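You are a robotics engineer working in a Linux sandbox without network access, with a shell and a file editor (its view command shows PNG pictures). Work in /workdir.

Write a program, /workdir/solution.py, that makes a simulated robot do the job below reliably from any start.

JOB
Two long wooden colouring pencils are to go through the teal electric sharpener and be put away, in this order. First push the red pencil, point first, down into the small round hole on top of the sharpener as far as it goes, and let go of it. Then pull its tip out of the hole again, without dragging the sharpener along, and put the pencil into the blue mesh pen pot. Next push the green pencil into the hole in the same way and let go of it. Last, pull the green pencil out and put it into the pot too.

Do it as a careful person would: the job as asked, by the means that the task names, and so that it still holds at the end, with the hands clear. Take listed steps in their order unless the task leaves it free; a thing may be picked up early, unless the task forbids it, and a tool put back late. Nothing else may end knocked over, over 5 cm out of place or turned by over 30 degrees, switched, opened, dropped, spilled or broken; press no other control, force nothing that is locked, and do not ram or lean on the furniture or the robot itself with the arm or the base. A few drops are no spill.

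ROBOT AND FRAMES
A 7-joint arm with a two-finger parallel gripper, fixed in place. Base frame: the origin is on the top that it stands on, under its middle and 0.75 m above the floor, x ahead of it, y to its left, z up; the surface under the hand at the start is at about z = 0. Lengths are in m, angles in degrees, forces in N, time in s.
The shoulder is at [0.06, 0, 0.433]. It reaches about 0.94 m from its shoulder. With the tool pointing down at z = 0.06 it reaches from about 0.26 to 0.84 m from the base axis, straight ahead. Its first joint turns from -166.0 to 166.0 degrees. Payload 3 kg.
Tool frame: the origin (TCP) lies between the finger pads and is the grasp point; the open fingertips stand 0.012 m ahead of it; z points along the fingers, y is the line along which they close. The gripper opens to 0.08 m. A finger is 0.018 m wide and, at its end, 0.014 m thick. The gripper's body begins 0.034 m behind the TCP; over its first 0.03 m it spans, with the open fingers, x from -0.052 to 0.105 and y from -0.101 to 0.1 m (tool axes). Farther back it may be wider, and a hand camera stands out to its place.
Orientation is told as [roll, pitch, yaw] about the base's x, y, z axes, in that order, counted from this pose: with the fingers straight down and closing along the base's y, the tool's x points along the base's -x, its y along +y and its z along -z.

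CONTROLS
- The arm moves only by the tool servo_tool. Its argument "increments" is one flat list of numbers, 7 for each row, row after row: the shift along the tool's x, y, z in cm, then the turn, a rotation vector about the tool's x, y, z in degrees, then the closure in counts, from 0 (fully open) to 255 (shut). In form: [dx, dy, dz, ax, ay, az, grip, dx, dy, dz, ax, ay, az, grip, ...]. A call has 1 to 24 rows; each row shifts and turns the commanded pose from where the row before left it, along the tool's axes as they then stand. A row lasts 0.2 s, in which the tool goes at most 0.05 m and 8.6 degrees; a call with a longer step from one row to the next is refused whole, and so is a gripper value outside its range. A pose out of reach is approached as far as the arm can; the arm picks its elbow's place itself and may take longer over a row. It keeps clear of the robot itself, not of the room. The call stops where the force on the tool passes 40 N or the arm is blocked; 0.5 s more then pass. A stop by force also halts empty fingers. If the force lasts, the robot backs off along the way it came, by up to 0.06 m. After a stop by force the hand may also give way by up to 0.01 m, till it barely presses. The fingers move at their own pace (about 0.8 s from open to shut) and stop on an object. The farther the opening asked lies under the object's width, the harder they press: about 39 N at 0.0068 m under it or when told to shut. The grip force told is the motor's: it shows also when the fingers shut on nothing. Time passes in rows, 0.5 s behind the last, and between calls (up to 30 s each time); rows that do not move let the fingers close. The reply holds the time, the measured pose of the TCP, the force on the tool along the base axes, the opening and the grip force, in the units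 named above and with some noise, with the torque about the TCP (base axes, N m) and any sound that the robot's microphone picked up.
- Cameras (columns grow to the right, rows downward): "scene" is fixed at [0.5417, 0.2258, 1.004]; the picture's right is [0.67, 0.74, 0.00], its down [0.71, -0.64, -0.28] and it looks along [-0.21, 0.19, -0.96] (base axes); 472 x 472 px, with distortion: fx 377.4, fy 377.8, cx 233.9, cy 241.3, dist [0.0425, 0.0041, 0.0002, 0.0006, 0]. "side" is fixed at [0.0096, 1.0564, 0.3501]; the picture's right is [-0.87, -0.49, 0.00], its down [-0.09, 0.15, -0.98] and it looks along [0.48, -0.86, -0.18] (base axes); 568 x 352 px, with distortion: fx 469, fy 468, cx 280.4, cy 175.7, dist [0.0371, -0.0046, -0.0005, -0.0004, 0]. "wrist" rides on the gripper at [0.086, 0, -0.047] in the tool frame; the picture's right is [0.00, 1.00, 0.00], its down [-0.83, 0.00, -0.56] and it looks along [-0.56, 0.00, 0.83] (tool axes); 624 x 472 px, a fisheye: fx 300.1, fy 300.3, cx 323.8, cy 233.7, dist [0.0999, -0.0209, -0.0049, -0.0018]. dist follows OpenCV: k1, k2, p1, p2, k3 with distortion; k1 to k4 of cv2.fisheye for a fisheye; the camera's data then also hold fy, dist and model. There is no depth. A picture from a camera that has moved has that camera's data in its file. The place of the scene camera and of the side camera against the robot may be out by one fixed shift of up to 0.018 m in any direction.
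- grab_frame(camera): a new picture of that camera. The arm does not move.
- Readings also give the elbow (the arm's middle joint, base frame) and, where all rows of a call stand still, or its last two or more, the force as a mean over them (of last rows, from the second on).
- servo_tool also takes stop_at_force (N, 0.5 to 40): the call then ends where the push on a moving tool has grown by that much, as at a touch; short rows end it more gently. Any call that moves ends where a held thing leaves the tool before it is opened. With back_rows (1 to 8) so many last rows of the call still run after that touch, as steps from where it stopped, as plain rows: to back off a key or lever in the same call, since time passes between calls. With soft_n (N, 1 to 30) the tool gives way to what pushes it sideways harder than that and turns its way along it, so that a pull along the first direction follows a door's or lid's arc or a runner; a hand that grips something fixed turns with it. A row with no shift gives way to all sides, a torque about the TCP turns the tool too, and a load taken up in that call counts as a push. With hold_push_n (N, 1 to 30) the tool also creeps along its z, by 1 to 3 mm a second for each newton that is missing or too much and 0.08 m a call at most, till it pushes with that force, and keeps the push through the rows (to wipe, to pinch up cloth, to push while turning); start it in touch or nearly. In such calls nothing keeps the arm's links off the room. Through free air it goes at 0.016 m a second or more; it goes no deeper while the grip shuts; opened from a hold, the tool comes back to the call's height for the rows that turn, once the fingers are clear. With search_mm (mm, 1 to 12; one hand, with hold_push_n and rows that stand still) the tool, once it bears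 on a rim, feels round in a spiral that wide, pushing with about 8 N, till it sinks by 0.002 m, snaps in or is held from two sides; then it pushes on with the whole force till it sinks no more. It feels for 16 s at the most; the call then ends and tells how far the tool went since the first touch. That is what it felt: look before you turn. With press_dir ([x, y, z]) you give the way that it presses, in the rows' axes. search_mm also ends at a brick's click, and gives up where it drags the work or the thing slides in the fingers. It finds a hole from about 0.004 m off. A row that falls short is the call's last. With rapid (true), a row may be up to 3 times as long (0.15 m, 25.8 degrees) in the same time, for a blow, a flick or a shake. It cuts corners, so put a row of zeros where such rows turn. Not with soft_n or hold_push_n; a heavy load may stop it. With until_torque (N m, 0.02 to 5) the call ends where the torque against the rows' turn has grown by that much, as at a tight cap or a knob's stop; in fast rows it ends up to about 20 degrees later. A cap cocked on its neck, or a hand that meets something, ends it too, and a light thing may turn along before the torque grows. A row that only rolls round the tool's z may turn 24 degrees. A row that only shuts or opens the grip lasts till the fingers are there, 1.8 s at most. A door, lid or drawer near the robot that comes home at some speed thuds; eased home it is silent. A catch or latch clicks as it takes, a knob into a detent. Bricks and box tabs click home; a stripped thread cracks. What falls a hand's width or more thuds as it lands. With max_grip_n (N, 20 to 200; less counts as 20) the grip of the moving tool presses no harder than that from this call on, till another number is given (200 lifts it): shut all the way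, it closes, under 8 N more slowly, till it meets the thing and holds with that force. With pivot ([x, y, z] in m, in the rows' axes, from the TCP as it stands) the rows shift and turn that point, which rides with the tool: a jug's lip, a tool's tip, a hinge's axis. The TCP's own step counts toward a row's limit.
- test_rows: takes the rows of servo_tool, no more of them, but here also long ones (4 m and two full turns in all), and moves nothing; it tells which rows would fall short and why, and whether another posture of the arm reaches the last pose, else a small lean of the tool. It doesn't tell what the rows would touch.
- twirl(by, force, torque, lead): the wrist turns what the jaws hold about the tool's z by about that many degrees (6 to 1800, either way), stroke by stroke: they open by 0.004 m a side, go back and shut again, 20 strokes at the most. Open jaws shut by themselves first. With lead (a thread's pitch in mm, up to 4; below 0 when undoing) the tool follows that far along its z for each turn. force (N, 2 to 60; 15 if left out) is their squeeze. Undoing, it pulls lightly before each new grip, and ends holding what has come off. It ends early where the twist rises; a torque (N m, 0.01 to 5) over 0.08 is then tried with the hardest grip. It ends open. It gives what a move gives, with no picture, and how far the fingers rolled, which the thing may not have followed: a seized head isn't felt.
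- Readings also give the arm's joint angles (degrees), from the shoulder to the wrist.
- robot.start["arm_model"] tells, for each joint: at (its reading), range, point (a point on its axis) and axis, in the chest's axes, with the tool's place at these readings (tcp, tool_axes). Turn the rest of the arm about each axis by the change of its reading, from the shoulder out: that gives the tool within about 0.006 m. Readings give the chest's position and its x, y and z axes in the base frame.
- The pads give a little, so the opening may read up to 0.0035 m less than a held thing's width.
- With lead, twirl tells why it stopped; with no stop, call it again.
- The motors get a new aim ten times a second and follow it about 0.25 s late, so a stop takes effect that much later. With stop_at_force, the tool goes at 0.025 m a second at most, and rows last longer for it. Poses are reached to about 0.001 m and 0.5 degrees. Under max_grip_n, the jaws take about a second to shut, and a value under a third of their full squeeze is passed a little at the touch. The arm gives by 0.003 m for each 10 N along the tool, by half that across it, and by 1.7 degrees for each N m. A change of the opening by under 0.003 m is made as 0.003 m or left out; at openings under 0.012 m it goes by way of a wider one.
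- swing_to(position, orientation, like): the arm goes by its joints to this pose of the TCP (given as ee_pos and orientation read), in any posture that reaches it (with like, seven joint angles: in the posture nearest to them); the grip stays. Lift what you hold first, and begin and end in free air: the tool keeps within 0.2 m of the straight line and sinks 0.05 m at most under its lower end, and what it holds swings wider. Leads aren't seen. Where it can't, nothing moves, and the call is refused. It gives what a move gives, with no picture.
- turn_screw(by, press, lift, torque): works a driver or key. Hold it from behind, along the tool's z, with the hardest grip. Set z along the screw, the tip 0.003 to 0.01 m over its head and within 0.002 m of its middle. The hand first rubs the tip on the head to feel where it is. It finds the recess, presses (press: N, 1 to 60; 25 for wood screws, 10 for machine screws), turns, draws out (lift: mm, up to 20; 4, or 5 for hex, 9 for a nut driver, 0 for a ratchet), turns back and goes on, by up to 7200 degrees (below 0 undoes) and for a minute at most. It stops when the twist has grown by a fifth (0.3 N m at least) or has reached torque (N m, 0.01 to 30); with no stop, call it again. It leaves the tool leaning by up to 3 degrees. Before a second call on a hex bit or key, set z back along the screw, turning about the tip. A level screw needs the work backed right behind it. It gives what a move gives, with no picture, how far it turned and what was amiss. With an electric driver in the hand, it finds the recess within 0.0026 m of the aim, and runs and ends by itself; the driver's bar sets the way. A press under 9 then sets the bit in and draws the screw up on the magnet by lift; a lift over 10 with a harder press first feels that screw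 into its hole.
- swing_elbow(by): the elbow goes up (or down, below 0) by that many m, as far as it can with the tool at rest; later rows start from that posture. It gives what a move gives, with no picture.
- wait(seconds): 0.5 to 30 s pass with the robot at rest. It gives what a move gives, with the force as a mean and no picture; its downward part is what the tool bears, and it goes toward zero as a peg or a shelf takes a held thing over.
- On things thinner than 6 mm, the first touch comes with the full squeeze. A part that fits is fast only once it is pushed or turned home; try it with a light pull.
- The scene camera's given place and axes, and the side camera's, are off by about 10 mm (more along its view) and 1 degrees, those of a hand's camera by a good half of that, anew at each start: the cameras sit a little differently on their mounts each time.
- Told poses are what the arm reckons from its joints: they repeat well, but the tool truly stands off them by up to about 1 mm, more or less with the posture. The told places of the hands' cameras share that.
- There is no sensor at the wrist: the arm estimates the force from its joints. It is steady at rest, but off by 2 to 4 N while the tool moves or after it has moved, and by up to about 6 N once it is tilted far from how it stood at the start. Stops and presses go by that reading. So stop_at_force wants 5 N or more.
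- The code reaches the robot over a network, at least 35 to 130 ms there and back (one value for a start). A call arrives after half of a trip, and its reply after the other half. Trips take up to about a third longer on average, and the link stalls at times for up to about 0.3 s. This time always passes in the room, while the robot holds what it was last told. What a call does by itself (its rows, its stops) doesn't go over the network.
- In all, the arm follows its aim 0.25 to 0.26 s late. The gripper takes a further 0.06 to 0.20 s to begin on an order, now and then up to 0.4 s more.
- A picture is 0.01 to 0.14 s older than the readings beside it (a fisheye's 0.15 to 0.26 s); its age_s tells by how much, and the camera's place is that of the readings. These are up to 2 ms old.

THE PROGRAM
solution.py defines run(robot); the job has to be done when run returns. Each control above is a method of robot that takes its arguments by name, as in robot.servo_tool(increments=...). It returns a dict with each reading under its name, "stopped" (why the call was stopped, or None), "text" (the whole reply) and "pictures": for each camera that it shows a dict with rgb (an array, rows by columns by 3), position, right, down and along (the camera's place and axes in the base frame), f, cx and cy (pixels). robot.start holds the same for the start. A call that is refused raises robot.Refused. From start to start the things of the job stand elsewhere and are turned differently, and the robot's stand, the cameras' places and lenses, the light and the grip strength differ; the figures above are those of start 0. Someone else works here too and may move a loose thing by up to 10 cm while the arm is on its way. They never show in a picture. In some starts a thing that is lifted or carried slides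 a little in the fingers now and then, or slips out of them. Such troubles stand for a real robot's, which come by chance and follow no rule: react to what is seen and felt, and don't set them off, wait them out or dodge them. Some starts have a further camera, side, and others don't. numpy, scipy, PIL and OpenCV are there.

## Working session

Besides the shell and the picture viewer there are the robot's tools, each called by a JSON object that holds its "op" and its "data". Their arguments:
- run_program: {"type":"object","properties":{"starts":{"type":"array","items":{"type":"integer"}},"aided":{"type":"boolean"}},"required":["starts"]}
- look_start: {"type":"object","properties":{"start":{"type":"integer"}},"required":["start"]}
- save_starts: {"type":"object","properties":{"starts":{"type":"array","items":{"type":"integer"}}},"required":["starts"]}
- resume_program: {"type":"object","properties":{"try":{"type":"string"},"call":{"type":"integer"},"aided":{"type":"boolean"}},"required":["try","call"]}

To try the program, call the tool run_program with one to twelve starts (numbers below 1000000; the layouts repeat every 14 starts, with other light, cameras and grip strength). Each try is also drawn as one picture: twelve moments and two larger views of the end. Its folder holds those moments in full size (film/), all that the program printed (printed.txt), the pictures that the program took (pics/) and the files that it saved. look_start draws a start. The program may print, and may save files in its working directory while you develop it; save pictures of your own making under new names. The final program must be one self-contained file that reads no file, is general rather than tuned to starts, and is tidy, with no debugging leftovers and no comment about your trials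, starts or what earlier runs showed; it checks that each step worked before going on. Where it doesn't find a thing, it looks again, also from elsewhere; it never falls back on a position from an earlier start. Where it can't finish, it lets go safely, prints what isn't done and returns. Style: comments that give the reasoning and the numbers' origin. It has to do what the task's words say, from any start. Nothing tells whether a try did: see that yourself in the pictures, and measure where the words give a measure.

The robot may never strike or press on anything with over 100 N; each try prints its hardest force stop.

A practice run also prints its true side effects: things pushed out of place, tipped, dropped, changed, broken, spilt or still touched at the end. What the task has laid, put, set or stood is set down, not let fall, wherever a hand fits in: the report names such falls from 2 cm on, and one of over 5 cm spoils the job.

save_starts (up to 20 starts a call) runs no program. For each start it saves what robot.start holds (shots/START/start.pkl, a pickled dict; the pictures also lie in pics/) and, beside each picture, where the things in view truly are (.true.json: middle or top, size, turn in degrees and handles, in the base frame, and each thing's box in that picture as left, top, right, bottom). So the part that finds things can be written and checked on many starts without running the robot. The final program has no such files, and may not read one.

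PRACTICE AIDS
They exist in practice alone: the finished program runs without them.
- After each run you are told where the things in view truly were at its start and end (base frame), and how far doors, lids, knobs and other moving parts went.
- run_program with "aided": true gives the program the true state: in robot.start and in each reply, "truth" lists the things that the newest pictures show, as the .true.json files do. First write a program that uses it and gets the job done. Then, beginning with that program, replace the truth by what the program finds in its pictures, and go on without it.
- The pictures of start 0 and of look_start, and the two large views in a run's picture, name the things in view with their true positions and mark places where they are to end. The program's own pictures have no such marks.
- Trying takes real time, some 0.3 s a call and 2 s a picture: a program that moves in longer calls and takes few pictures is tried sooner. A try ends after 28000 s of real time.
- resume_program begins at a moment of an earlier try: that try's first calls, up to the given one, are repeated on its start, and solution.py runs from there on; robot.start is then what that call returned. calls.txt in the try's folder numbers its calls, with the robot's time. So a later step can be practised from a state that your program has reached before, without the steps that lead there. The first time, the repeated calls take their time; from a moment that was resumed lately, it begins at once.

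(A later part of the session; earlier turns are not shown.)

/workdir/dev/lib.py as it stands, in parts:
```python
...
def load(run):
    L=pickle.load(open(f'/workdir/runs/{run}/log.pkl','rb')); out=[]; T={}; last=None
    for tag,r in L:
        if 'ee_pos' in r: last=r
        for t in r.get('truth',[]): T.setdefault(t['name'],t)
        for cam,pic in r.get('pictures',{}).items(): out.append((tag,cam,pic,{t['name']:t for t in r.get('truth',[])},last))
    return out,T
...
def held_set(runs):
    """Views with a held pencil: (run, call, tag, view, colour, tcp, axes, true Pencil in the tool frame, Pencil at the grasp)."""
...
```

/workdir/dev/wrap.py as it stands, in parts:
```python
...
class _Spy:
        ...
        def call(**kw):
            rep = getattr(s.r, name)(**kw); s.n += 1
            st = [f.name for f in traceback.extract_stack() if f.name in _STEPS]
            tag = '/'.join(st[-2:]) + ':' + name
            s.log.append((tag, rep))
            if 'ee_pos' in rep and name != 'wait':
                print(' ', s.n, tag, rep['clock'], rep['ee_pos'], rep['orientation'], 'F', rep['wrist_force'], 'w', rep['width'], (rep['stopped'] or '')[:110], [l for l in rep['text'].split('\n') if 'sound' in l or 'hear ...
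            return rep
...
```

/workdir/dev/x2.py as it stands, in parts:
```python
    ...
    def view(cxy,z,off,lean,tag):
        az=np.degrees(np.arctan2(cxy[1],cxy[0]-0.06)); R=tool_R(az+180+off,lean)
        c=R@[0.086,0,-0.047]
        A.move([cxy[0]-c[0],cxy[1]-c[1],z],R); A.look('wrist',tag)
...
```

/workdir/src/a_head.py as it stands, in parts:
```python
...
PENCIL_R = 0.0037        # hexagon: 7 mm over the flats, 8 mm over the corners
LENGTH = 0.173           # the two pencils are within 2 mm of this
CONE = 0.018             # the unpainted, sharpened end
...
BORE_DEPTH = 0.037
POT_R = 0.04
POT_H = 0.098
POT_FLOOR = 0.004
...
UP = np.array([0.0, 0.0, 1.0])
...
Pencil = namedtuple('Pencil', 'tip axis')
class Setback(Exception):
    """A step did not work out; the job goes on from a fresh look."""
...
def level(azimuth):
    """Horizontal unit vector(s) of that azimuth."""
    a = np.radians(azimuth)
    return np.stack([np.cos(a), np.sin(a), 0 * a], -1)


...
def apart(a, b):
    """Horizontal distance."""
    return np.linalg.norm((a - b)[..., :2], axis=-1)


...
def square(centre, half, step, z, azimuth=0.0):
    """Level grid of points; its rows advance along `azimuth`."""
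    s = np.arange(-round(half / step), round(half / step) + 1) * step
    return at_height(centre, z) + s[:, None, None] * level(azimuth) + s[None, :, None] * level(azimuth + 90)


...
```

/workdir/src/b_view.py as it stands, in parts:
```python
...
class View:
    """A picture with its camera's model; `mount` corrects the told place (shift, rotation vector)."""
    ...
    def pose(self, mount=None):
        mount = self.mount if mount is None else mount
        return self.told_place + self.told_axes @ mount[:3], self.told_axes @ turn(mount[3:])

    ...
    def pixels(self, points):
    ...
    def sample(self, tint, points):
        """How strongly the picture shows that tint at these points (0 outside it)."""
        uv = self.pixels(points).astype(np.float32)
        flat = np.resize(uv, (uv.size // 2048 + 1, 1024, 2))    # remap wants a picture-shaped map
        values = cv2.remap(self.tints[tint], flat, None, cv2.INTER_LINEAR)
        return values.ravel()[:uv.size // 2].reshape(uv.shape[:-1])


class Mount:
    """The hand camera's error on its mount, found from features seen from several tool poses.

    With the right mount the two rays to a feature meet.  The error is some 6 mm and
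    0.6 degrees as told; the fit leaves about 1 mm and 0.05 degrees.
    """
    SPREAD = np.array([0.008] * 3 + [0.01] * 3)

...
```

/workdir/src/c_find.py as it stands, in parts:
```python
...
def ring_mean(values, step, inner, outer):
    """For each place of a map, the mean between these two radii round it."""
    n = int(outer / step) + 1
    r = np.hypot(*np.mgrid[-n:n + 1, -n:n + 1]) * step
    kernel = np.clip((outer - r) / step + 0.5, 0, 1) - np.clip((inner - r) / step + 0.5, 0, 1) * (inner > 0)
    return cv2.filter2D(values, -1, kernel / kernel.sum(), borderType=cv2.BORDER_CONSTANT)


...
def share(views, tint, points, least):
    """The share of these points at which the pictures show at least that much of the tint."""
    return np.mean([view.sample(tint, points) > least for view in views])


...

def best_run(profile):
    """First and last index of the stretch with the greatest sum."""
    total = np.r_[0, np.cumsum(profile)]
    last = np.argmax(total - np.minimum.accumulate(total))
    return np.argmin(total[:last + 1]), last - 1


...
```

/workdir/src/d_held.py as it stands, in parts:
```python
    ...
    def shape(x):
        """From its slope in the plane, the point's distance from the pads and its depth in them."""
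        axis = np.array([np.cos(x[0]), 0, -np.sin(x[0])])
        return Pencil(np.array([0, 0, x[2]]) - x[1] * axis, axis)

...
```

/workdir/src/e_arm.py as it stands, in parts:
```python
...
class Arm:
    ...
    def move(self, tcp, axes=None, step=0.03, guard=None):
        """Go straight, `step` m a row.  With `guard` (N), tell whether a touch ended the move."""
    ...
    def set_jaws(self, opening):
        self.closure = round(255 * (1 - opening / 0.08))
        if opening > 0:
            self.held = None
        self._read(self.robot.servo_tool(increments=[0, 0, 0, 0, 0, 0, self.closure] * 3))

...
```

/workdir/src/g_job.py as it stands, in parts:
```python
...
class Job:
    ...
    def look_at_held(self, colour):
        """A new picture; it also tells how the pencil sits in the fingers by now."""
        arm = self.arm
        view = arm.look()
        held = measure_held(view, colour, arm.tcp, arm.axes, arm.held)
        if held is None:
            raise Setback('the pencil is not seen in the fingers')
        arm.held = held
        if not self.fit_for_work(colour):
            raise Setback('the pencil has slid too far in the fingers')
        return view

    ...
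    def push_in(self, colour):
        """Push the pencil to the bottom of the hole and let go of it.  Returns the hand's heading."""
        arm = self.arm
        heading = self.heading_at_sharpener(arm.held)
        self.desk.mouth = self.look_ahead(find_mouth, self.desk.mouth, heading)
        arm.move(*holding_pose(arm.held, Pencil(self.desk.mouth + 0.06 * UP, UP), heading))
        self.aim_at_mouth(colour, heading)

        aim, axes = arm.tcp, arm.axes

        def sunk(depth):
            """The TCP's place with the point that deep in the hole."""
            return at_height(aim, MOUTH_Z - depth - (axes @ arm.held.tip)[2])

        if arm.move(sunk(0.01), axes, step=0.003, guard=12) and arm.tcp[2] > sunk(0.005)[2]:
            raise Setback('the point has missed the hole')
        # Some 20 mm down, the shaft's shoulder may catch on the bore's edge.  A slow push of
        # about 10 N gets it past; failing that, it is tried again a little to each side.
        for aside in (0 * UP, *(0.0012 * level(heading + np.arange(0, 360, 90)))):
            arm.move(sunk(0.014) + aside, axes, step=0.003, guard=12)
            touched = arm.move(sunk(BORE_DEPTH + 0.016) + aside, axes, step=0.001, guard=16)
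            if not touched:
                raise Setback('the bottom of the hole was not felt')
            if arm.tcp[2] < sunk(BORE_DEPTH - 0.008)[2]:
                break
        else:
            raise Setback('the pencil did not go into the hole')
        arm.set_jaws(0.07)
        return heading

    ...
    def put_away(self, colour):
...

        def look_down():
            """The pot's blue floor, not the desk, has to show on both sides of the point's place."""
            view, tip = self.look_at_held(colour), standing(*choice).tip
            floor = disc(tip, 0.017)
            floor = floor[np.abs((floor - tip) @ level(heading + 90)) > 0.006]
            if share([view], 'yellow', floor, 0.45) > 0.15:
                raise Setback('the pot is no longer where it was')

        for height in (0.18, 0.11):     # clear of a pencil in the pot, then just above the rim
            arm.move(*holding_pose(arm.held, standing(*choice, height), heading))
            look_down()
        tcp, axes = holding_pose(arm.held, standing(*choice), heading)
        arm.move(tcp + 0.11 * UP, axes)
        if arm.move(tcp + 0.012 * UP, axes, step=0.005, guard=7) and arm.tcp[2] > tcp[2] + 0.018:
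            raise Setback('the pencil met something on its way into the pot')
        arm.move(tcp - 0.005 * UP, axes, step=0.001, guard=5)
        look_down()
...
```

{"op": "run_program", "data": {"starts": [4,5], "aided": true}}

```text
start 4: the program ran to its end; ended at 279 s after 186 calls; force stops 0; side effects: none; picture: runs/011_start4/film.png
truly, at the start (base frame, m): blunt colouring pencil middle [0.604, 0.4, 0.004], turned -135.0 degrees; sharpener's mouth top [0.516, 0.229, 0.08], turned -87.0 degrees; pen pot middle [0.491, 0.395, 0.049], turned 76.0 degrees; colouring pencil middle [0.292, 0.345, 0.004], turned -135.0 degrees; left lamp head middle [0.694, -0.045, 0.332], turned to 0.0 degrees (shut 0.0, open -35.0); electric pencil sharpener middle [0.534, 0.23, 0.059], turned -87.0 degrees; shavings tray middle [0.503, 0.228, 0.027], turned -87.0 degrees; eraser middle [0.594, 0.106, 0.006], turned -110.0 degrees; magenta felt pen cap middle [0.487, 0.082, 0.006], turned -50.0 degrees; felt pen cap middle [0.428, 0.142, 0.006], turned -49.0 degrees; rust felt pen cap middle [0.504, 0.061, 0.006], turned -50.0 degrees; navy felt pen middle [0.42, 0.081, 0.006], turned 41.0 degrees; felt pen middle [0.432, 0.071, 0.006], turned -49.0 degrees; raspberry felt pen middle [0.442, 0.062, 0.006], turned -50.0 degrees; sky felt pen middle [0.411, 0.092, 0.006], turned -49.0 degrees; forest felt pen middle [0.4, 0.1, 0.006], turned -49.0 degrees
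truly, at the end (base frame, m): blunt colouring pencil middle [0.486, 0.407, 0.073], turned 30.0 degrees; sharpener's mouth top [0.516, 0.229, 0.08], turned -87.0 degrees; pen pot middle [0.491, 0.395, 0.049], turned 76.0 degrees; colouring pencil middle [0.493, 0.411, 0.076], turned -45.0 degrees; electric pencil sharpener middle [0.534, 0.23, 0.059], turned -87.0 degrees
truly, parts that move: left lamp head turns from 0 (shut) to -35 (open) degrees: 0 at the start, 0 to 0 on the way, 0 at the end; left table drawer slides from 0 (shut) to 320 (open) mm: 0 at the start, 0 to 0 on the way, 0 at the end
green pencil: the bottom of the hole was not felt
Both pencils have been through the sharpener and stand in the pot.
 calls 186

start 5: the program ran to its end; ended at 663 s after 448 calls; force stops 0; side effects: none; picture: runs/011_start5/film.png
truly, at the start (base frame, m): blunt colouring pencil middle [0.604, 0.329, 0.004], turned -135.0 degrees; sharpener's mouth top [0.575, 0.174, 0.08], turned -9.0 degrees; pen pot middle [0.486, 0.533, 0.049], turned 61.0 degrees; colouring pencil middle [0.292, 0.274, 0.004], turned -135.0 degrees
truly, at the end (base frame, m): blunt colouring pencil middle [0.476, 0.545, 0.074], turned -125.0 degrees; sharpener's mouth top [0.575, 0.174, 0.08], turned -9.0 degrees; pen pot middle [0.486, 0.533, 0.049], turned 61.0 degrees; colouring pencil middle [0.399, 0.371, 0.004], turned 133.0 degrees; electric pencil sharpener middle [0.578, 0.192, 0.059], turned -9.0 degrees; felt pen middle [0.333, 0.101, 0.006], turned -48.0 degrees; wine felt pen middle [0.341, 0.09, 0.006], turned 42.0 degrees; felt pen middle [0.352, 0.081, 0.006], turned -48.0 degrees; felt pen middle [0.362, 0.071, 0.006], turned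 -48.0 degrees; shavings tray middle [0.573, 0.161, 0.027], turned -9.0 degrees; felt pen middle [0.372, 0.059, 0.006], turned -48.0 degrees; felt pen cap middle [0.428, 0.071, 0.006], turned -49.0 degrees; lime felt pen middle [0.381, 0.049, 0.006], turned -49.0 degrees; felt pen cap middle [0.29, 0.062, 0.006], turned -48.0 degrees; wine felt pen cap middle [0.299, 0.051, 0.006], turned 42.0 degrees
truly, parts that move: left lamp head turns from 0 (shut) to -35 (open) degrees: 0 at the start, 0 to 0 on the way, 0 at the end; left table drawer slides from 0 (shut) to 320 (open) mm: 0 at the start, 0 to 0 on the way, 0 at the end
green pencil: the bottom of the hole was not felt
green pencil: the bottom of the hole was not felt
green pencil: the pot is no longer where it was
green pencil: the pot is no longer where it was
green pencil: the pot is no longer where it was
green pencil: the pot is no longer where it was
green pencil: the pot is no longer where it was
green pencil: the pot is no longer where it was
green pencil: the pot is no longer where it was
green pencil: the pot is no longer where it was
green pencil: the pot is no longer where it was
green pencil: the pot is no longer where it was
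Not done.
 calls 443
```

```bash
cd /workdir && grep -B6 "was not felt" runs/011_start4/out.txt runs/011_start5/out.txt -h | cut -c1-150; grep -B12 -m2 "pot is no longer" runs/011_start5/out.txt | cut -c1-150; grep -h "share \['yellow" runs/011_start4/out.txt runs/011_start5/out.txt | awk '{printf "%s ",$4}'; cat > dev/pic.py <<'E'
import sys,pickle,cv2,numpy as np
# pic.py run cols scale call...   (wrist picture taken at or after that call)
run,cols,sc=sys.argv[1],int(sys.argv[2]),float(sys.argv[3]); L=pickle.load(open(f'/workdir/runs/{run}/log.pkl','rb')); ims=[]
for a in sys.argv[4:]:
    i=int(a)
    while 'wrist' not in L[i][1].get('pictures',{}): i+=1
    im=cv2.resize(L[i][1]['pictures']['wrist']['rgb'][...,::-1].copy(),None,fx=sc,fy=sc,interpolation=cv2.INTER_AREA if sc<1 else cv2.INTER_CUBIC); cv2.putText(im,str(i),(5,20),0,0.7,(0,0,255),2); ims.append(im)
while len(ims)%cols: ims.append(0*ims[0])
cv2.imwrite('/workdir/dev/s.png',np.vstack([np.hstack(ims[k:k+cols]) for k in range(0,len(ims),cols)]))
E
```

```text
    > measure_held ['green'] P(-130.1 0.3 39.2 | 0.977 0.000 -0.215) 0.0s
    > find_mouth  [0.5155 0.228  0.118 ] 0.0s
  111 push_in:servo_tool 165.0 [0.507, 0.2332, 0.243] [1.6, 77.7, 153.2] F [2.4, 0.5, -1.6] w 0.0059  
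  112 push_in:servo_tool 166.0 [0.5059, 0.2325, 0.2395] [1.7, 77.6, 153.4] F [-0.1, -0.4, -2.8] w 0.0059  
  113 push_in:servo_tool 171.3 [0.5067, 0.2338, 0.219] [0.9, 77.8, 152.5] F [-0.9, -1.2, 9.7] w 0.0059  
  114 push_in:servo_tool 175.1 [0.5071, 0.2339, 0.2064] [0.1, 78.4, 151.7] F [0.0, -1.7, 20.2] w 0.0059  
green pencil: the bottom of the hole was not felt
--
    > measure_held ['green'] P(-131.2 0.5 37.6 | 0.980 0.000 -0.200) 0.0s
    > find_mouth  [0.5747 0.1743 0.118 ] 0.0s
  158 push_in:servo_tool 244.5 [0.5669, 0.1811, 0.2433] [0.1, 79.0, 143.8] F [-1.7, 1.2, 2.6] w 0.0068  
  159 push_in:servo_tool 245.5 [0.5665, 0.1805, 0.2398] [0.2, 79.0, 143.8] F [-2.2, 2.6, 4.5] w 0.0068  
  160 push_in:servo_tool 250.9 [0.5664, 0.1812, 0.2177] [0.4, 79.1, 144.0] F [-5.5, 2.3, 10.0] w 0.0068  
  161 push_in:servo_tool 254.5 [0.5676, 0.1806, 0.2069] [0.7, 79.7, 144.3] F [-3.2, 0.5, 24.7] w 0.006  
green pencil: the bottom of the hole was not felt
--
    > share ['teal'] 0.000 0.0s
    > share ['yellow'] 0.000 0.0s
  191 push_in:servo_tool 292.0 [0.5635, 0.1787, 0.2326] [1.9, 81.2, 160.9] F [-1.8, 3.4, 2.9] w 0.006  
  192 push_in:servo_tool 293.0 [0.5627, 0.1786, 0.2282] [1.9, 81.2, 160.9] F [-2.2, 2.4, 4.3] w 0.006  
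  193 push_in:servo_tool 298.4 [0.5639, 0.1785, 0.2069] [1.4, 81.4, 160.5] F [-3.5, 1.8, 11.3] w 0.006  
  194 push_in:servo_tool 302.0 [0.5656, 0.1787, 0.1962] [1.5, 82.1, 160.4] F [-4.5, 1.9, 23.6] w 0.006  
green pencil: the bottom of the hole was not felt
  236 pull_out:servo_tool 362.2 [0.5703, 0.1799, 0.2831] [-0.5, 79.4, 128.3] F [-2.6, 2.4, 0.5] w 0.0062  
    > measure_held ['green'] P(-138.9 -0.1 30.3 | 0.981 0.000 -0.196) 0.0s
    > find_mouth  [0.5745 0.1748 0.118 ] 0.0s
    > choose  (121.356,14,-0.017) 0.2s
  239 put_away/look_ahead:servo_tool 364.8 [0.57, 0.1795, 0.3502] [-0.3, 79.4, 128.5] F [-2.4, 0.7, 3.6] w 0.0062  
  240 put_away/look_ahead:swing_to 369.1 [0.5079, 0.3819, 0.3497] [0.1, 53.9, -58.5] F [1.8, -1.7, -0.6] w 0.0062  
    > mount [-1.  -1.2 13.7] [-0.38 -0.22  0.16] 8 2972
    > find_pot  [0.4862 0.533  0.    ] 0.0s
    > measure_held ['green'] P(-139.4 -0.6 30.0 | 0.981 0.000 -0.195) 0.0s
  245 put_away:servo_tool 373.8 [0.4872, 0.5661, 0.3239] [0.6, 64.8, -58.2] F [-0.8, -0.7, -1.6] w 0.0062  
    > measure_held ['green'] P(-138.4 0.4 31.2 | 0.979 0.000 -0.202) 0.0s
    > share ['yellow'] 0.429 0.0s
green pencil: the pot is no longer where it was
--
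    > find_mouth  [0.5752 0.174  0.118 ] 0.2s
    > find_pot  [0.4862 0.533  0.    ] 0.3s
    > find_potted ['red'] P(495.2 498.6 4.0 | -0.218 0.531 0.819) 0.2s
    > find_potted ['green'] None 0.2s
    > choose  (106.356,14,-0.017) 0.2s
  260 put_away/look_ahead:swing_to 397.7 [0.4688, 0.3817, 0.3497] [-0.4, 54.1, -74.0] F [-0.5, -1.5, 0.9] w 0.0062  
    > mount [-1.  -1.2 13.7] [-0.38 -0.22  0.16] 8 2972
    > find_pot  [0.4862 0.533  0.    ] 0.0s
    > measure_held ['green'] P(-138.8 1.8 31.0 | 0.979 0.000 -0.202) 0.0s
  265 put_away:servo_tool 402.3 [0.493, 0.563, 0.3232] [0.5, 64.4, -73.5] F [-1.3, -1.9, 0.9] w 0.0062  
    > measure_held ['green'] P(-138.5 -0.0 31.2 | 0.979 0.000 -0.203) 0.0s
    > share ['yellow'] 0.407 0.0s
green pencil: the pot is no longer where it was
0.000 0.000 0.000 0.000 0.000 0.000 0.000 0.000 0.000 0.000 0.000 0.000 0.429 0.407 0.429 0.376 0.389 0.393 0.384 0.395 0.472 0.439 
```

```bash
cd /workdir && cat > dev/t2.py <<'E'
from lib import *
L=pickle.load(open('/workdir/runs/011_start5/log.pkl','rb'))
err=np.r_[np.array([-1,-1.2,13.7])/1000,np.radians([-.38,-.22,.16])]
T=[]
for i,h in ((247,121.356),(267,106.356)):
    p=L[i][1]['pictures']['wrist']; v=View(p,err); im=cv2.resize(p['rgb'][...,::-1].copy(),None,fx=3,fy=3,interpolation=cv2.INTER_CUBIC)
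    tip=np.array([.4862,.533,.004])-.017*level(h+90)-.005*level(h)
    for u in v.pixels(tip+.017*level(np.arange(0,360,10))): cv2.circle(im,tuple(((u+.5)*3).astype(int)),1,(255,255,255),-1)
    T.append(im[850:,750:1200])
cv2.imwrite('s.png',np.hstack(T))
E
cd dev; python3 t2.py
```

```text
(no output)
```

View /workdir/dev/s.png

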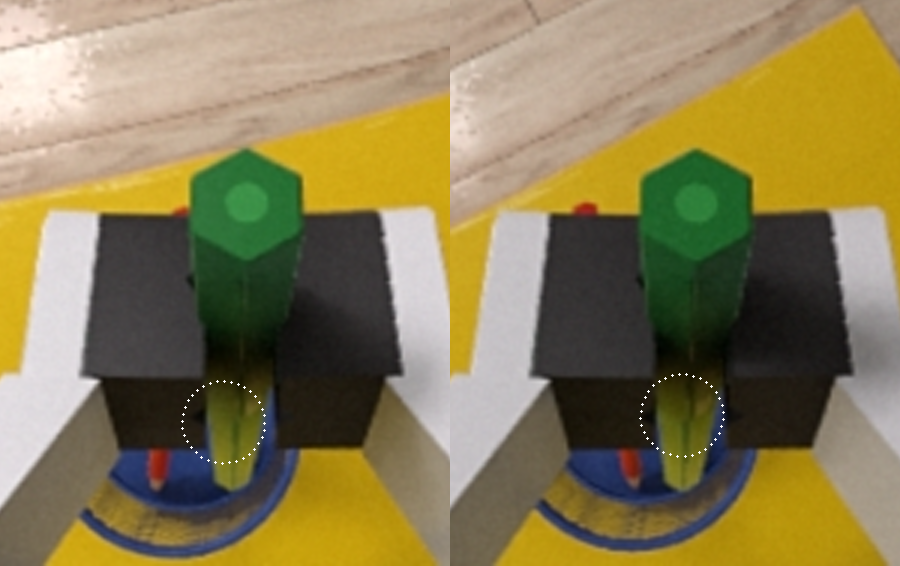

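```bash
cd /workdir && python3 - <<'E'
def sub(f,a,b,n=1):
    s=open(f).read(); assert s.count(a)>=1,(f,a); open(f,'w').write(s.replace(a,b,n))
def cut(f,a,b,new):
    s=open(f).read(); i=s.index(a); j=s.index(b,i) if b else len(s); open(f,'w').write(s[:i]+new+s[j:])
sub('src/b_view.py','''        return values.ravel()[:uv.size // 2].reshape(uv.shape[:-1])
''','''        return values.ravel()[:uv.size // 2].reshape(uv.shape[:-1])

    def blank(self, pencil):
        """Take the colour out where this pencil is, so that what it mirrors misleads nothing."""
        points = pencil.tip + np.linspace(CONE, LENGTH, 40)[:, None] * pencil.axis
        radii = 1.4 * PENCIL_R * self.focal[0] / np.linalg.norm(points - self.pose()[0], axis=1)
        for tint in self.tints.values():
            for (u, v), radius in zip(self.pixels(points), radii):
                cv2.circle(tint, (round(u), round(v)), round(radius), 0, -1)
''')
sub('src/c_find.py','''def best_run(profile):''','''def pot_has_moved(view, pot):
    """From right above, where the fingers hide much of it: blue speaks for a place, bare desk against it."""
    step = 0.002
    points = square(pot, 0.1, step, 0)
    floor, rim = (np.minimum(view.sample('blue', points + z * UP) / 0.3, 1) - (view.sample('yellow', points + z * UP) > 0.45)
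                  for z in (POT_FLOOR, POT_H))
    scores = ring_mean(floor, step, 0, POT_R - 0.002) + 0.5 * ring_mean(rim, step, POT_R - 0.002, POT_R + 0.002)
    return scores[apart(points, pot) < 0.007].max() < 0.7 * scores.clip(0).max() - 0.02


def best_run(profile):''')
g='src/g_job.py'
sub(g,'''        arm.held = held
''','''        arm.held = held
        view.blank(Pencil(arm.tcp + arm.axes @ held.tip, arm.axes @ held.axis))
''')
cut(g,"        def look_down():","        for height in (0.18",'''        def look_down():
            if pot_has_moved(self.look_at_held(colour), desk.pot):
                raise Setback('the pot is no longer where it was')

''')
cut(g,"        for aside in (0 * UP,","        arm.set_jaws(0.07)\n        return heading",'''        for aside in (0 * UP, *(0.0012 * level(heading + np.arange(0, 360, 90)))):
            arm.move(sunk(0.013) + aside, axes, step=0.003, guard=12)
            arm.move(sunk(BORE_DEPTH - 0.006) + aside, axes, step=0.001, guard=16)
            if arm.tcp[2] < sunk(BORE_DEPTH - 0.009)[2]:
                break
        else:
            raise Setback('the pencil did not go into the hole')
        if not arm.move(arm.tcp - 0.022 * UP, step=0.001, guard=10):
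            raise Setback('the bottom of the hole was not felt')
''')
E
cat > dev/t2.py <<'E'
from lib import *
import sys
from collections import defaultdict
D=defaultdict(list)
for run in sys.argv[1:]:
  L=pickle.load(open(f'/workdir/runs/{run}/log.pkl','rb'))
  for r,i,tag,pic,err,col,tcp,R,tip,ax,gid,ln in held_set([run]):
    if tag!='put_away:grab_frame': continue
    pot=[np.array(t['centre'])*[1,1,0] for t in L[i][1]['truth'] if t['name']=='pen pot']
    if not pot or apart(pot[0],tcp)>0.09 or R[2,2]<-0.53: continue
    v=View(pic,err); v.blank(Pencil(tcp+R@tip,R@ax)); z=round(tcp[2],1)
    for d in (0,.005,.015,.025,.04,.06,.09):
        m=[pot_has_moved(v,pot[0]+d*level(a)) for a in range(0,360,45)]; D[z,d]+=m
        if d<.006 and any(m): print('false',run,i,d,sum(m))
for z in sorted({k[0] for k in D}): print(z,len(D[z,0])//8,{d:round(np.mean(x),2) for (zz,d),x in D.items() if zz==z})
E
cd dev; python3 t2.py 011_start{4,5} 009_start{1,2,4,6} 008_start0
```

```text
0.1 7 {0: np.float64(0.0), 0.005: np.float64(0.0), 0.015: np.float64(0.32), 0.025: np.float64(0.68), 0.04: np.float64(0.77), 0.06: np.float64(1.0), 0.09: np.float64(1.0)}
0.3 29 {0: np.float64(0.0), 0.005: np.float64(0.0), 0.015: np.float64(0.34), 0.025: np.float64(0.58), 0.04: np.float64(0.91), 0.06: np.float64(1.0), 0.09: np.float64(1.0)}
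```

```bash
cd /workdir && cat dev/mk.sh && dev/mk.sh && wc -l src/*.py && cat src/a_head.py src/b_view.py src/c_find.py
```

```text
#!/bin/bash
cd /workdir; if [ "$1" = final ]; then cat src/[a-z]_*.py > solution.py; else cat src/[a-z]_*.py dev/wrap.py > solution.py; fi; python3 -c "import ast;ast.parse(open('solution.py').read())"; wc -l solution.py
1171 solution.py
  113 src/a_head.py
  121 src/b_view.py
  161 src/c_find.py
  111 src/d_held.py
  147 src/e_arm.py
   59 src/f_world.py
  415 src/g_job.py
 1127 total
"""Put the red and then the green pencil through the sharpener and into the pen pot.

A pencil is taken from the desk with the fingers pointing down and the hand camera
over its back end.  Turning the hand by a right angle then stands it on its point,
with the camera looking down along it at the hole.  Everything is measured with the
hand camera, whose mount is calibrated on the way.  Lengths are in m, angles in degrees.
"""
import time
from collections import namedtuple

import cv2
import numpy as np
from scipy.optimize import least_squares
from scipy.spatial import cKDTree
from scipy.spatial.transform import Rotation

# Sizes of the things, measured in pictures and by touch.
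PENCIL_R = 0.0037        # hexagon: 7 mm over the flats, 8 mm over the corners
LENGTH = 0.173           # the two pencils are within 2 mm of this
CONE = 0.018             # the unpainted, sharpened end
PAINTED = LENGTH - CONE
MOUTH_Z = 0.118          # top of the sharpener's dome
FUNNEL_R = 0.0105        # metal funnel that leads into the 10 mm bore
BORE_DEPTH = 0.037
POT_R = 0.04
POT_H = 0.098
POT_FLOOR = 0.004

# The hand is tipped by this much against the pencil.  So the camera sees past the
# fingers to the pencil's point, and the wrist stays high when the pencil is upright.
SLANT = 12
TRAVEL_Z = 0.35          # a hanging pencil then clears one that stands in the pot
SURVEY_Z = 0.45          # above the desk lamp, and the whole desk is in view

# Least contrast at which a thing counts as seen: about half of what it gives in poor light.
SEEN = dict(mouth=0.12, pot=0.18, lying=0.06, upright=0.13)

UP = np.array([0.0, 0.0, 1.0])

# A pencil: where its point is, and the unit vector from there to its back end.
Pencil = namedtuple('Pencil', 'tip axis')


class Setback(Exception):
    """A step did not work out; the job goes on from a fresh look."""


# ---------------------------------------------------------------- geometry

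def unit(v):
    return v / np.linalg.norm(v, axis=-1, keepdims=True)


def turn(rotvec):
    return Rotation.from_rotvec(rotvec).as_matrix()


def rotvec_of(R):
    return Rotation.from_matrix(R).as_rotvec()


def level(azimuth):
    """Horizontal unit vector(s) of that azimuth."""
    a = np.radians(azimuth)
    return np.stack([np.cos(a), np.sin(a), 0 * a], -1)


def azimuth_of(v):
    return np.degrees(np.arctan2(v[1], v[0]))


def at_height(p, z):
    return np.array([p[0], p[1], z])


def apart(a, b):
    """Horizontal distance."""
    return np.linalg.norm((a - b)[..., :2], axis=-1)


def attitude(heading, lean):
    """Tool axes: fingers down and x towards `heading`, then the fingers raised by `lean` that way."""
    x = level(heading)
    return np.column_stack([x, np.cross(-UP, x), -UP]) @ turn([0, np.radians(lean), 0])


def turn_onto(a, b):
    """The least rotation that takes unit vector a to b."""
    normal = np.cross(a, b)
    return turn(normal * np.arctan2(np.linalg.norm(normal), a @ b) / (np.linalg.norm(normal) + 1e-12))


def angle_between(a, b):
    return np.degrees(np.arccos(np.clip(a @ b, -1, 1)))


def lattice(*axes):
    """All combinations of the given values, one for each row."""
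    return np.stack(np.meshgrid(*axes, indexing='ij'), -1).reshape(-1, len(axes))


def square(centre, half, step, z, azimuth=0.0):
    """Level grid of points; its rows advance along `azimuth`."""
    s = np.arange(-round(half / step), round(half / step) + 1) * step
    return at_height(centre, z) + s[:, None, None] * level(azimuth) + s[None, :, None] * level(azimuth + 90)


def disc(centre, radius, step=0.001):
    """Points that fill a level disc."""
    points = square(centre, radius, step, centre[2]).reshape(-1, 3)
    return points[apart(points, centre) < radius]


# ---------------------------------------------------------------- cameras

class View:
    """A picture with its camera's model; `mount` corrects the told place (shift, rotation vector)."""

    def __init__(self, picture, mount=None):
        self.rgb = picture['rgb']
        self.told_place = np.array(picture['position'])
        axes = np.column_stack([picture['right'], picture['down'], picture['along']])
        self.told_axes = Rotation.from_matrix(axes).as_matrix()
        self.focal = np.array([picture['f'], picture['fy']])
        self.middle = np.array([picture['cx'], picture['cy']])
        self.fisheye = picture['model'] == 'fisheye'
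        self.radial = picture['dist'][:4 if self.fisheye else 2]
        self.mount = np.zeros(6) if mount is None else mount
        # Colours are taken relative to the brightness, so that shade hardly matters;
        # the added 25 keeps the grain of dark pixels from counting as colour.
        r, g, b = cv2.split(cv2.GaussianBlur(self.rgb.astype(np.float32), (0, 0), 0.7))
        bright = np.maximum(np.maximum(r, g), b) + 25
        self.tints = {name: np.maximum(excess / bright, 0) for name, excess in dict(
            red=r - np.maximum(g, b),
            green=g - np.maximum(r, b),
            blue=b - np.maximum(r, g),
            teal=np.minimum(g, b) - r - np.maximum(b - g, 0),
            yellow=np.minimum(r, g) - b,
            warm=np.maximum(r, g) - b).items()}
        # Bare desk is yellow and as bright as its surroundings, which the thin black cord is not.
        self.tints['desk'] = self.tints['yellow'] * bright / cv2.dilate(bright, np.ones((7, 7)))

    def pose(self, mount=None):
        mount = self.mount if mount is None else mount
        return self.told_place + self.told_axes @ mount[:3], self.told_axes @ turn(mount[3:])

    def _stretch(self, t):
        return 1 + sum(k * t ** (2 * i + 2) for i, k in enumerate(self.radial))

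    def pixels(self, points):
        place, axes = self.pose()
        q = (points - place) @ axes
        off_axis = np.hypot(q[..., 0], q[..., 1]) + 1e-9
        angle = np.arctan2(off_axis, q[..., 2])
        t = np.minimum(angle, 1.3)      # 1.3 rad lies beyond the edge of every picture
        t = t if self.fisheye else np.tan(t)
        return q[..., :2] * (t * self._stretch(t) / off_axis)[..., None] * self.focal + self.middle

    def rays(self, pixels):
        """Directions in the fisheye camera's own axes."""
        m = (pixels - self.middle) / self.focal
        angle = radius = np.linalg.norm(m, axis=-1) + 1e-9
        for _ in range(12):
            angle = radius / self._stretch(angle)
        return np.column_stack([m * (np.sin(angle) / radius)[:, None], np.cos(angle)])

    def sample(self, tint, points):
        """How strongly the picture shows that tint at these points (0 outside it)."""
        uv = self.pixels(points).astype(np.float32)
        flat = np.resize(uv, (uv.size // 2048 + 1, 1024, 2))    # remap wants a picture-shaped map
        values = cv2.remap(self.tints[tint], flat, None, cv2.INTER_LINEAR)
        return values.ravel()[:uv.size // 2].reshape(uv.shape[:-1])

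    def blank(self, pencil):
        """Take the colour out where this pencil is, so that what it mirrors misleads nothing."""
        points = pencil.tip + np.linspace(CONE, LENGTH, 40)[:, None] * pencil.axis
        radii = 1.4 * PENCIL_R * self.focal[0] / np.linalg.norm(points - self.pose()[0], axis=1)
        for tint in self.tints.values():
            for (u, v), radius in zip(self.pixels(points), radii):
                cv2.circle(tint, (round(u), round(v)), round(radius), 0, -1)


class Mount:
    """The hand camera's error on its mount, found from features seen from several tool poses.

    With the right mount the two rays to a feature meet.  The error is some 6 mm and
    0.6 degrees as told; the fit leaves about 1 mm and 0.05 degrees.
    """
    SPREAD = np.array([0.008] * 3 + [0.01] * 3)

    def __init__(self):
        self.error = np.zeros(6)        # shared by all views of the hand camera
        self.views, self.features, self.pairs = [], [], []

    def learn(self, views):
        sift, matcher = cv2.SIFT_create(contrastThreshold=0.015), cv2.BFMatcher()
        for view in views[:8 - len(self.views)]:        # more views than 8 add nothing
            keys, marks = sift.detectAndCompute(cv2.cvtColor(view.rgb, cv2.COLOR_RGB2GRAY), None)
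            if len(keys) < 10:
                continue
            rays = view.rays(np.array([k.pt for k in keys]) - 0.25)    # SIFT's pixel offset
            for j, (old_rays, old_marks) in enumerate(self.features):
                if np.linalg.norm(view.told_place - self.views[j].told_place) < 0.04:
                    continue
                for a, b in matcher.knnMatch(marks, old_marks, k=2):
                    new, old = rays[a.queryIdx], old_rays[a.trainIdx]
                    # What keeps its place in the picture is the hand itself.
                    if a.distance < 0.75 * b.distance and np.linalg.norm(new - old) > 0.02:
                        self.pairs.append((len(self.views), j, *new, *old))
            self.views.append(view)
            self.features.append((rays, marks))
        if len(self.pairs) >= 50:
            self._fit(np.array(self.pairs))

    def _fit(self, pairs):
        i, j = pairs[:, :2].T.astype(int)

        def misses(error):
            """By how many pixels (300 to the radian) the two rays pass each other."""
            places, axes = map(np.array, zip(*[v.pose(error) for v in self.views]))
            a = np.einsum('nij,nj->ni', axes[i], pairs[:, 2:5])
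            b = np.einsum('nij,nj->ni', axes[j], pairs[:, 5:8])
            base = unit(places[i] - places[j])
            lever = np.sqrt(np.sum(np.cross(a, base) ** 2 + np.cross(b, base) ** 2, 1))
            return 300 * np.sum(np.cross(a, b) * base, 1) / lever

        error = self.error.copy()
        for gate, noise in ((15, 3), (4, 1), (1.5, 0.4)):       # false matches drop out step by step
            good = np.abs(misses(error)) < gate
            error = least_squares(lambda e: np.r_[misses(e)[good], 0.4 * e / self.SPREAD], error,
                                  loss='cauchy', f_scale=noise, x_scale=self.SPREAD).x
        self.error[:] = error


# ---------------------------------------------------------------- finding things

def ring_mean(values, step, inner, outer):
    """For each place of a map, the mean between these two radii round it."""
    n = int(outer / step) + 1
    r = np.hypot(*np.mgrid[-n:n + 1, -n:n + 1]) * step
    kernel = np.clip((outer - r) / step + 0.5, 0, 1) - np.clip((inner - r) / step + 0.5, 0, 1) * (inner > 0)
    return cv2.filter2D(values, -1, kernel / kernel.sum(), borderType=cv2.BORDER_CONSTANT)


def all_round(values, step, radius, hidden):
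    """For each place of a map, the least of eight values round it, of which `hidden` may be covered."""
    smooth = cv2.blur(values, (3, 3))
    shifts = np.rint(radius / step * level(np.arange(0, 360, 45))[:, :2]).astype(int)
    return np.sort([np.roll(smooth, shift, (0, 1)) for shift in shifts], 0)[hidden]


def share(views, tint, points, least):
    """The share of these points at which the pictures show at least that much of the tint."""
    return np.mean([view.sample(tint, points) > least for view in views])


def peak(scores):
    return np.unravel_index(np.argmax(scores), scores.shape)


def find_mouth(views, centre, half, hidden=1):
    """Middle of the funnel's rim, a colourless disc in the teal dome; None if it is not seen."""
    R, step = FUNNEL_R, 0.0015
    points = square(centre, half + 0.02, step, MOUTH_Z)
    scores = np.array([all_round(teal, step, R + 0.004, hidden) - 1.5 * ring_mean(teal, step, 0, R - 0.003)
                       for teal in (view.sample('teal', points) for view in views)]).clip(0)
    best = peak(scores.sum(0))
    seen_in = [view for view, score in zip(views, scores) if score[best] > SEEN['mouth']]
    if not seen_in:
        return None
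    step = 0.00025
    points = square(points[best], 0.018, step, MOUTH_Z)
    teal = sum(view.sample('teal', points) for view in seen_in)
    return points[peak(ring_mean(teal, step, R, R + 0.003) - ring_mean(teal, step, R - 0.003, R))]


def find_pot(views, centre, half):
    """Middle of the pot's foot: a blue disc on the desk with a blue ring above it; or None."""
    R, step = POT_R, 0.002
    points = square(centre, half + 0.06, step, 0)
    total = 0
    for view in views:
        foot, rim = (view.sample('blue', points + z * UP) for z in (0.007, POT_H))
        outside = ring_mean(foot, step, R + 0.003, R + 0.018)
        # Blue all round sets it apart from the blue felt pens, which make a narrow band.
        seen = all_round(foot, step, R - 0.011, 1) - outside > SEEN['pot']
        total = total + seen * (ring_mean(foot, step, 0, R - 0.003) - outside + ring_mean(rim, step, R - 0.003, R + 0.001)
                                - ring_mean(rim, step, R + 0.002, R + 0.007))
    return points[peak(total)] if total.max() > 0 else None


def pot_has_moved(view, pot):
    """From right above, where the fingers hide much of it: blue speaks for a place, bare desk against it."""
    step = 0.002
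    points = square(pot, 0.1, step, 0)
    floor, rim = (np.minimum(view.sample('blue', points + z * UP) / 0.3, 1) - (view.sample('yellow', points + z * UP) > 0.45)
                  for z in (POT_FLOOR, POT_H))
    scores = ring_mean(floor, step, 0, POT_R - 0.002) + 0.5 * ring_mean(rim, step, POT_R - 0.002, POT_R + 0.002)
    return scores[apart(points, pot) < 0.007].max() < 0.7 * scores.clip(0).max() - 0.02


def best_run(profile):
    """First and last index of the stretch with the greatest sum."""
    total = np.r_[0, np.cumsum(profile)]
    last = np.argmax(total - np.minimum.accumulate(total))
    return np.argmin(total[:last + 1]), last - 1


def spot_lying(view, colour, centre, half):
    """Middle, azimuth and score of the best long, thin line of that colour with desk beside it."""
    step = 0.002
    points = square(centre, 1.42 * half + 0.08, step, PENCIL_R)
    paint, desk = view.sample(colour, points), view.sample('yellow', points)
    n = len(points) // 2
    best = (None, None, 0)
    for azimuth in np.arange(0, 180, 2.5):
        back = cv2.getRotationMatrix2D((n, n), azimuth, 1)
        p, d = (cv2.warpAffine(x, back, x.shape, flags=cv2.INTER_LINEAR | cv2.WARP_INVERSE_MAP)
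                for x in (paint, desk))
        # 6 mm off its axis a pencil has ended but a felt pen has not; and the
        # felt pens lie in a row, without bare desk on both sides.
        ridge = np.maximum(p - np.maximum(np.roll(p, 3, 1), np.roll(p, -3, 1)), 0)
        alone = np.clip(np.minimum(np.roll(d, 5, 1), np.roll(d, -5, 1)) / 0.5, 0.3, 1)
        _, score, _, (col, row) = cv2.minMaxLoc(cv2.blur(ridge * alone, (1, int(PAINTED / step))))
        if score > best[2]:
            col, row = np.clip(np.rint(back @ [col, row, 1]).astype(int), 0, 2 * n)
            best = (points[row, col], azimuth, score)
    return best


def trace_paint(view, colour, middle, azimuth):
    """Middle, azimuth and length of the thin stripe of paint that runs about through `middle`; or None."""
    along, across = np.arange(-0.14, 0.14, 0.0005), np.arange(-0.012, 0.0121, 0.0005)
    for _ in range(3):
        axis, side = level(azimuth), level(azimuth + 90)
        paint = view.sample(colour, middle + along[:, None, None] * axis + across[:, None] * side)
        paint -= np.median(paint[:, np.abs(np.abs(across) - 0.008) < 0.0012])
        profile = cv2.blur(paint, (5, 1))[:, np.abs(across) < 0.007].max(1)
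        strength = np.percentile(profile, 75)
        first, last = best_run(profile - 0.45 * strength)
        if strength < SEEN['lying'] or last - first < 100:
            return None
        rows = np.arange(first + 10, last - 10)
        weight = np.maximum(paint[rows] - 0.4 * strength, 0) + 1e-9
        offsets = weight @ across / weight.sum(1)
        slope, shift = least_squares(lambda x: np.polyval(x, along[rows]) - offsets, [0, 0],
                                     loss='soft_l1', f_scale=0.0005).x
        halfway = (along[first] + along[last]) / 2
        middle = middle + halfway * axis + (shift + slope * halfway) * side
        azimuth = azimuth + np.degrees(slope)
    width = 0.0005 * np.median((paint[rows] > 0.5 * strength).sum(1))
    return (middle, azimuth, along[last] - along[first]) if width < 0.011 else None


def measure_lying(view, colour, middle, azimuth):
    """The pencil whose paint runs about through `middle`; None if no whole pencil is there."""
    stripe = trace_paint(view, colour, middle, azimuth)
    if stripe is None or abs(stripe[2] - PAINTED) > 0.025:
        return None
    middle, azimuth, length = stripe

    def wood(axis):
        """Past one end of the paint, bare wood shows against the desk: that is the point."""
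        line = middle - (length / 2 + np.arange(0.004, 0.013, 0.0005))[:, None] * axis
        left, on, right = (view.sample('yellow', line + t * level(azimuth + 90)) for t in (-0.008, 0, 0.008))
        return np.abs(on - (left + right) / 2).mean()

    axis = max(level(azimuth), -level(azimuth), key=wood)
    return Pencil(middle - (CONE + PAINTED / 2) * axis, axis)


def follow_lying(view, colour, pencil):
    """A known pencil with its line measured anew; None if it has gone.  One end in the picture is enough."""
    known = pencil.tip + (CONE + PAINTED / 2) * pencil.axis
    stripe = trace_paint(view, colour, known, azimuth_of(pencil.axis))
    if stripe is None:
        return None
    middle, azimuth, length = stripe
    axis = level(azimuth)
    shift = (middle - known) @ axis
    if abs(abs(shift) - abs(PAINTED - length) / 2) > 0.015 or angle_between(axis, pencil.axis) > 6:
        return None
    return Pencil(middle - (shift + CONE + PAINTED / 2) * axis, axis)


def find_lying(views, colour, centre, half):
    """The pencil of that colour on the desk, from the view that shows it best; or None."""
    spots = [(*spot_lying(view, colour, centre, half), view) for view in views]
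    for middle, azimuth, score, view in sorted(spots, key=lambda spot: -spot[2]):
        pencil = measure_lying(view, colour, middle, azimuth) if score > SEEN['lying'] else None
        if pencil:
            return pencil
    return None
```

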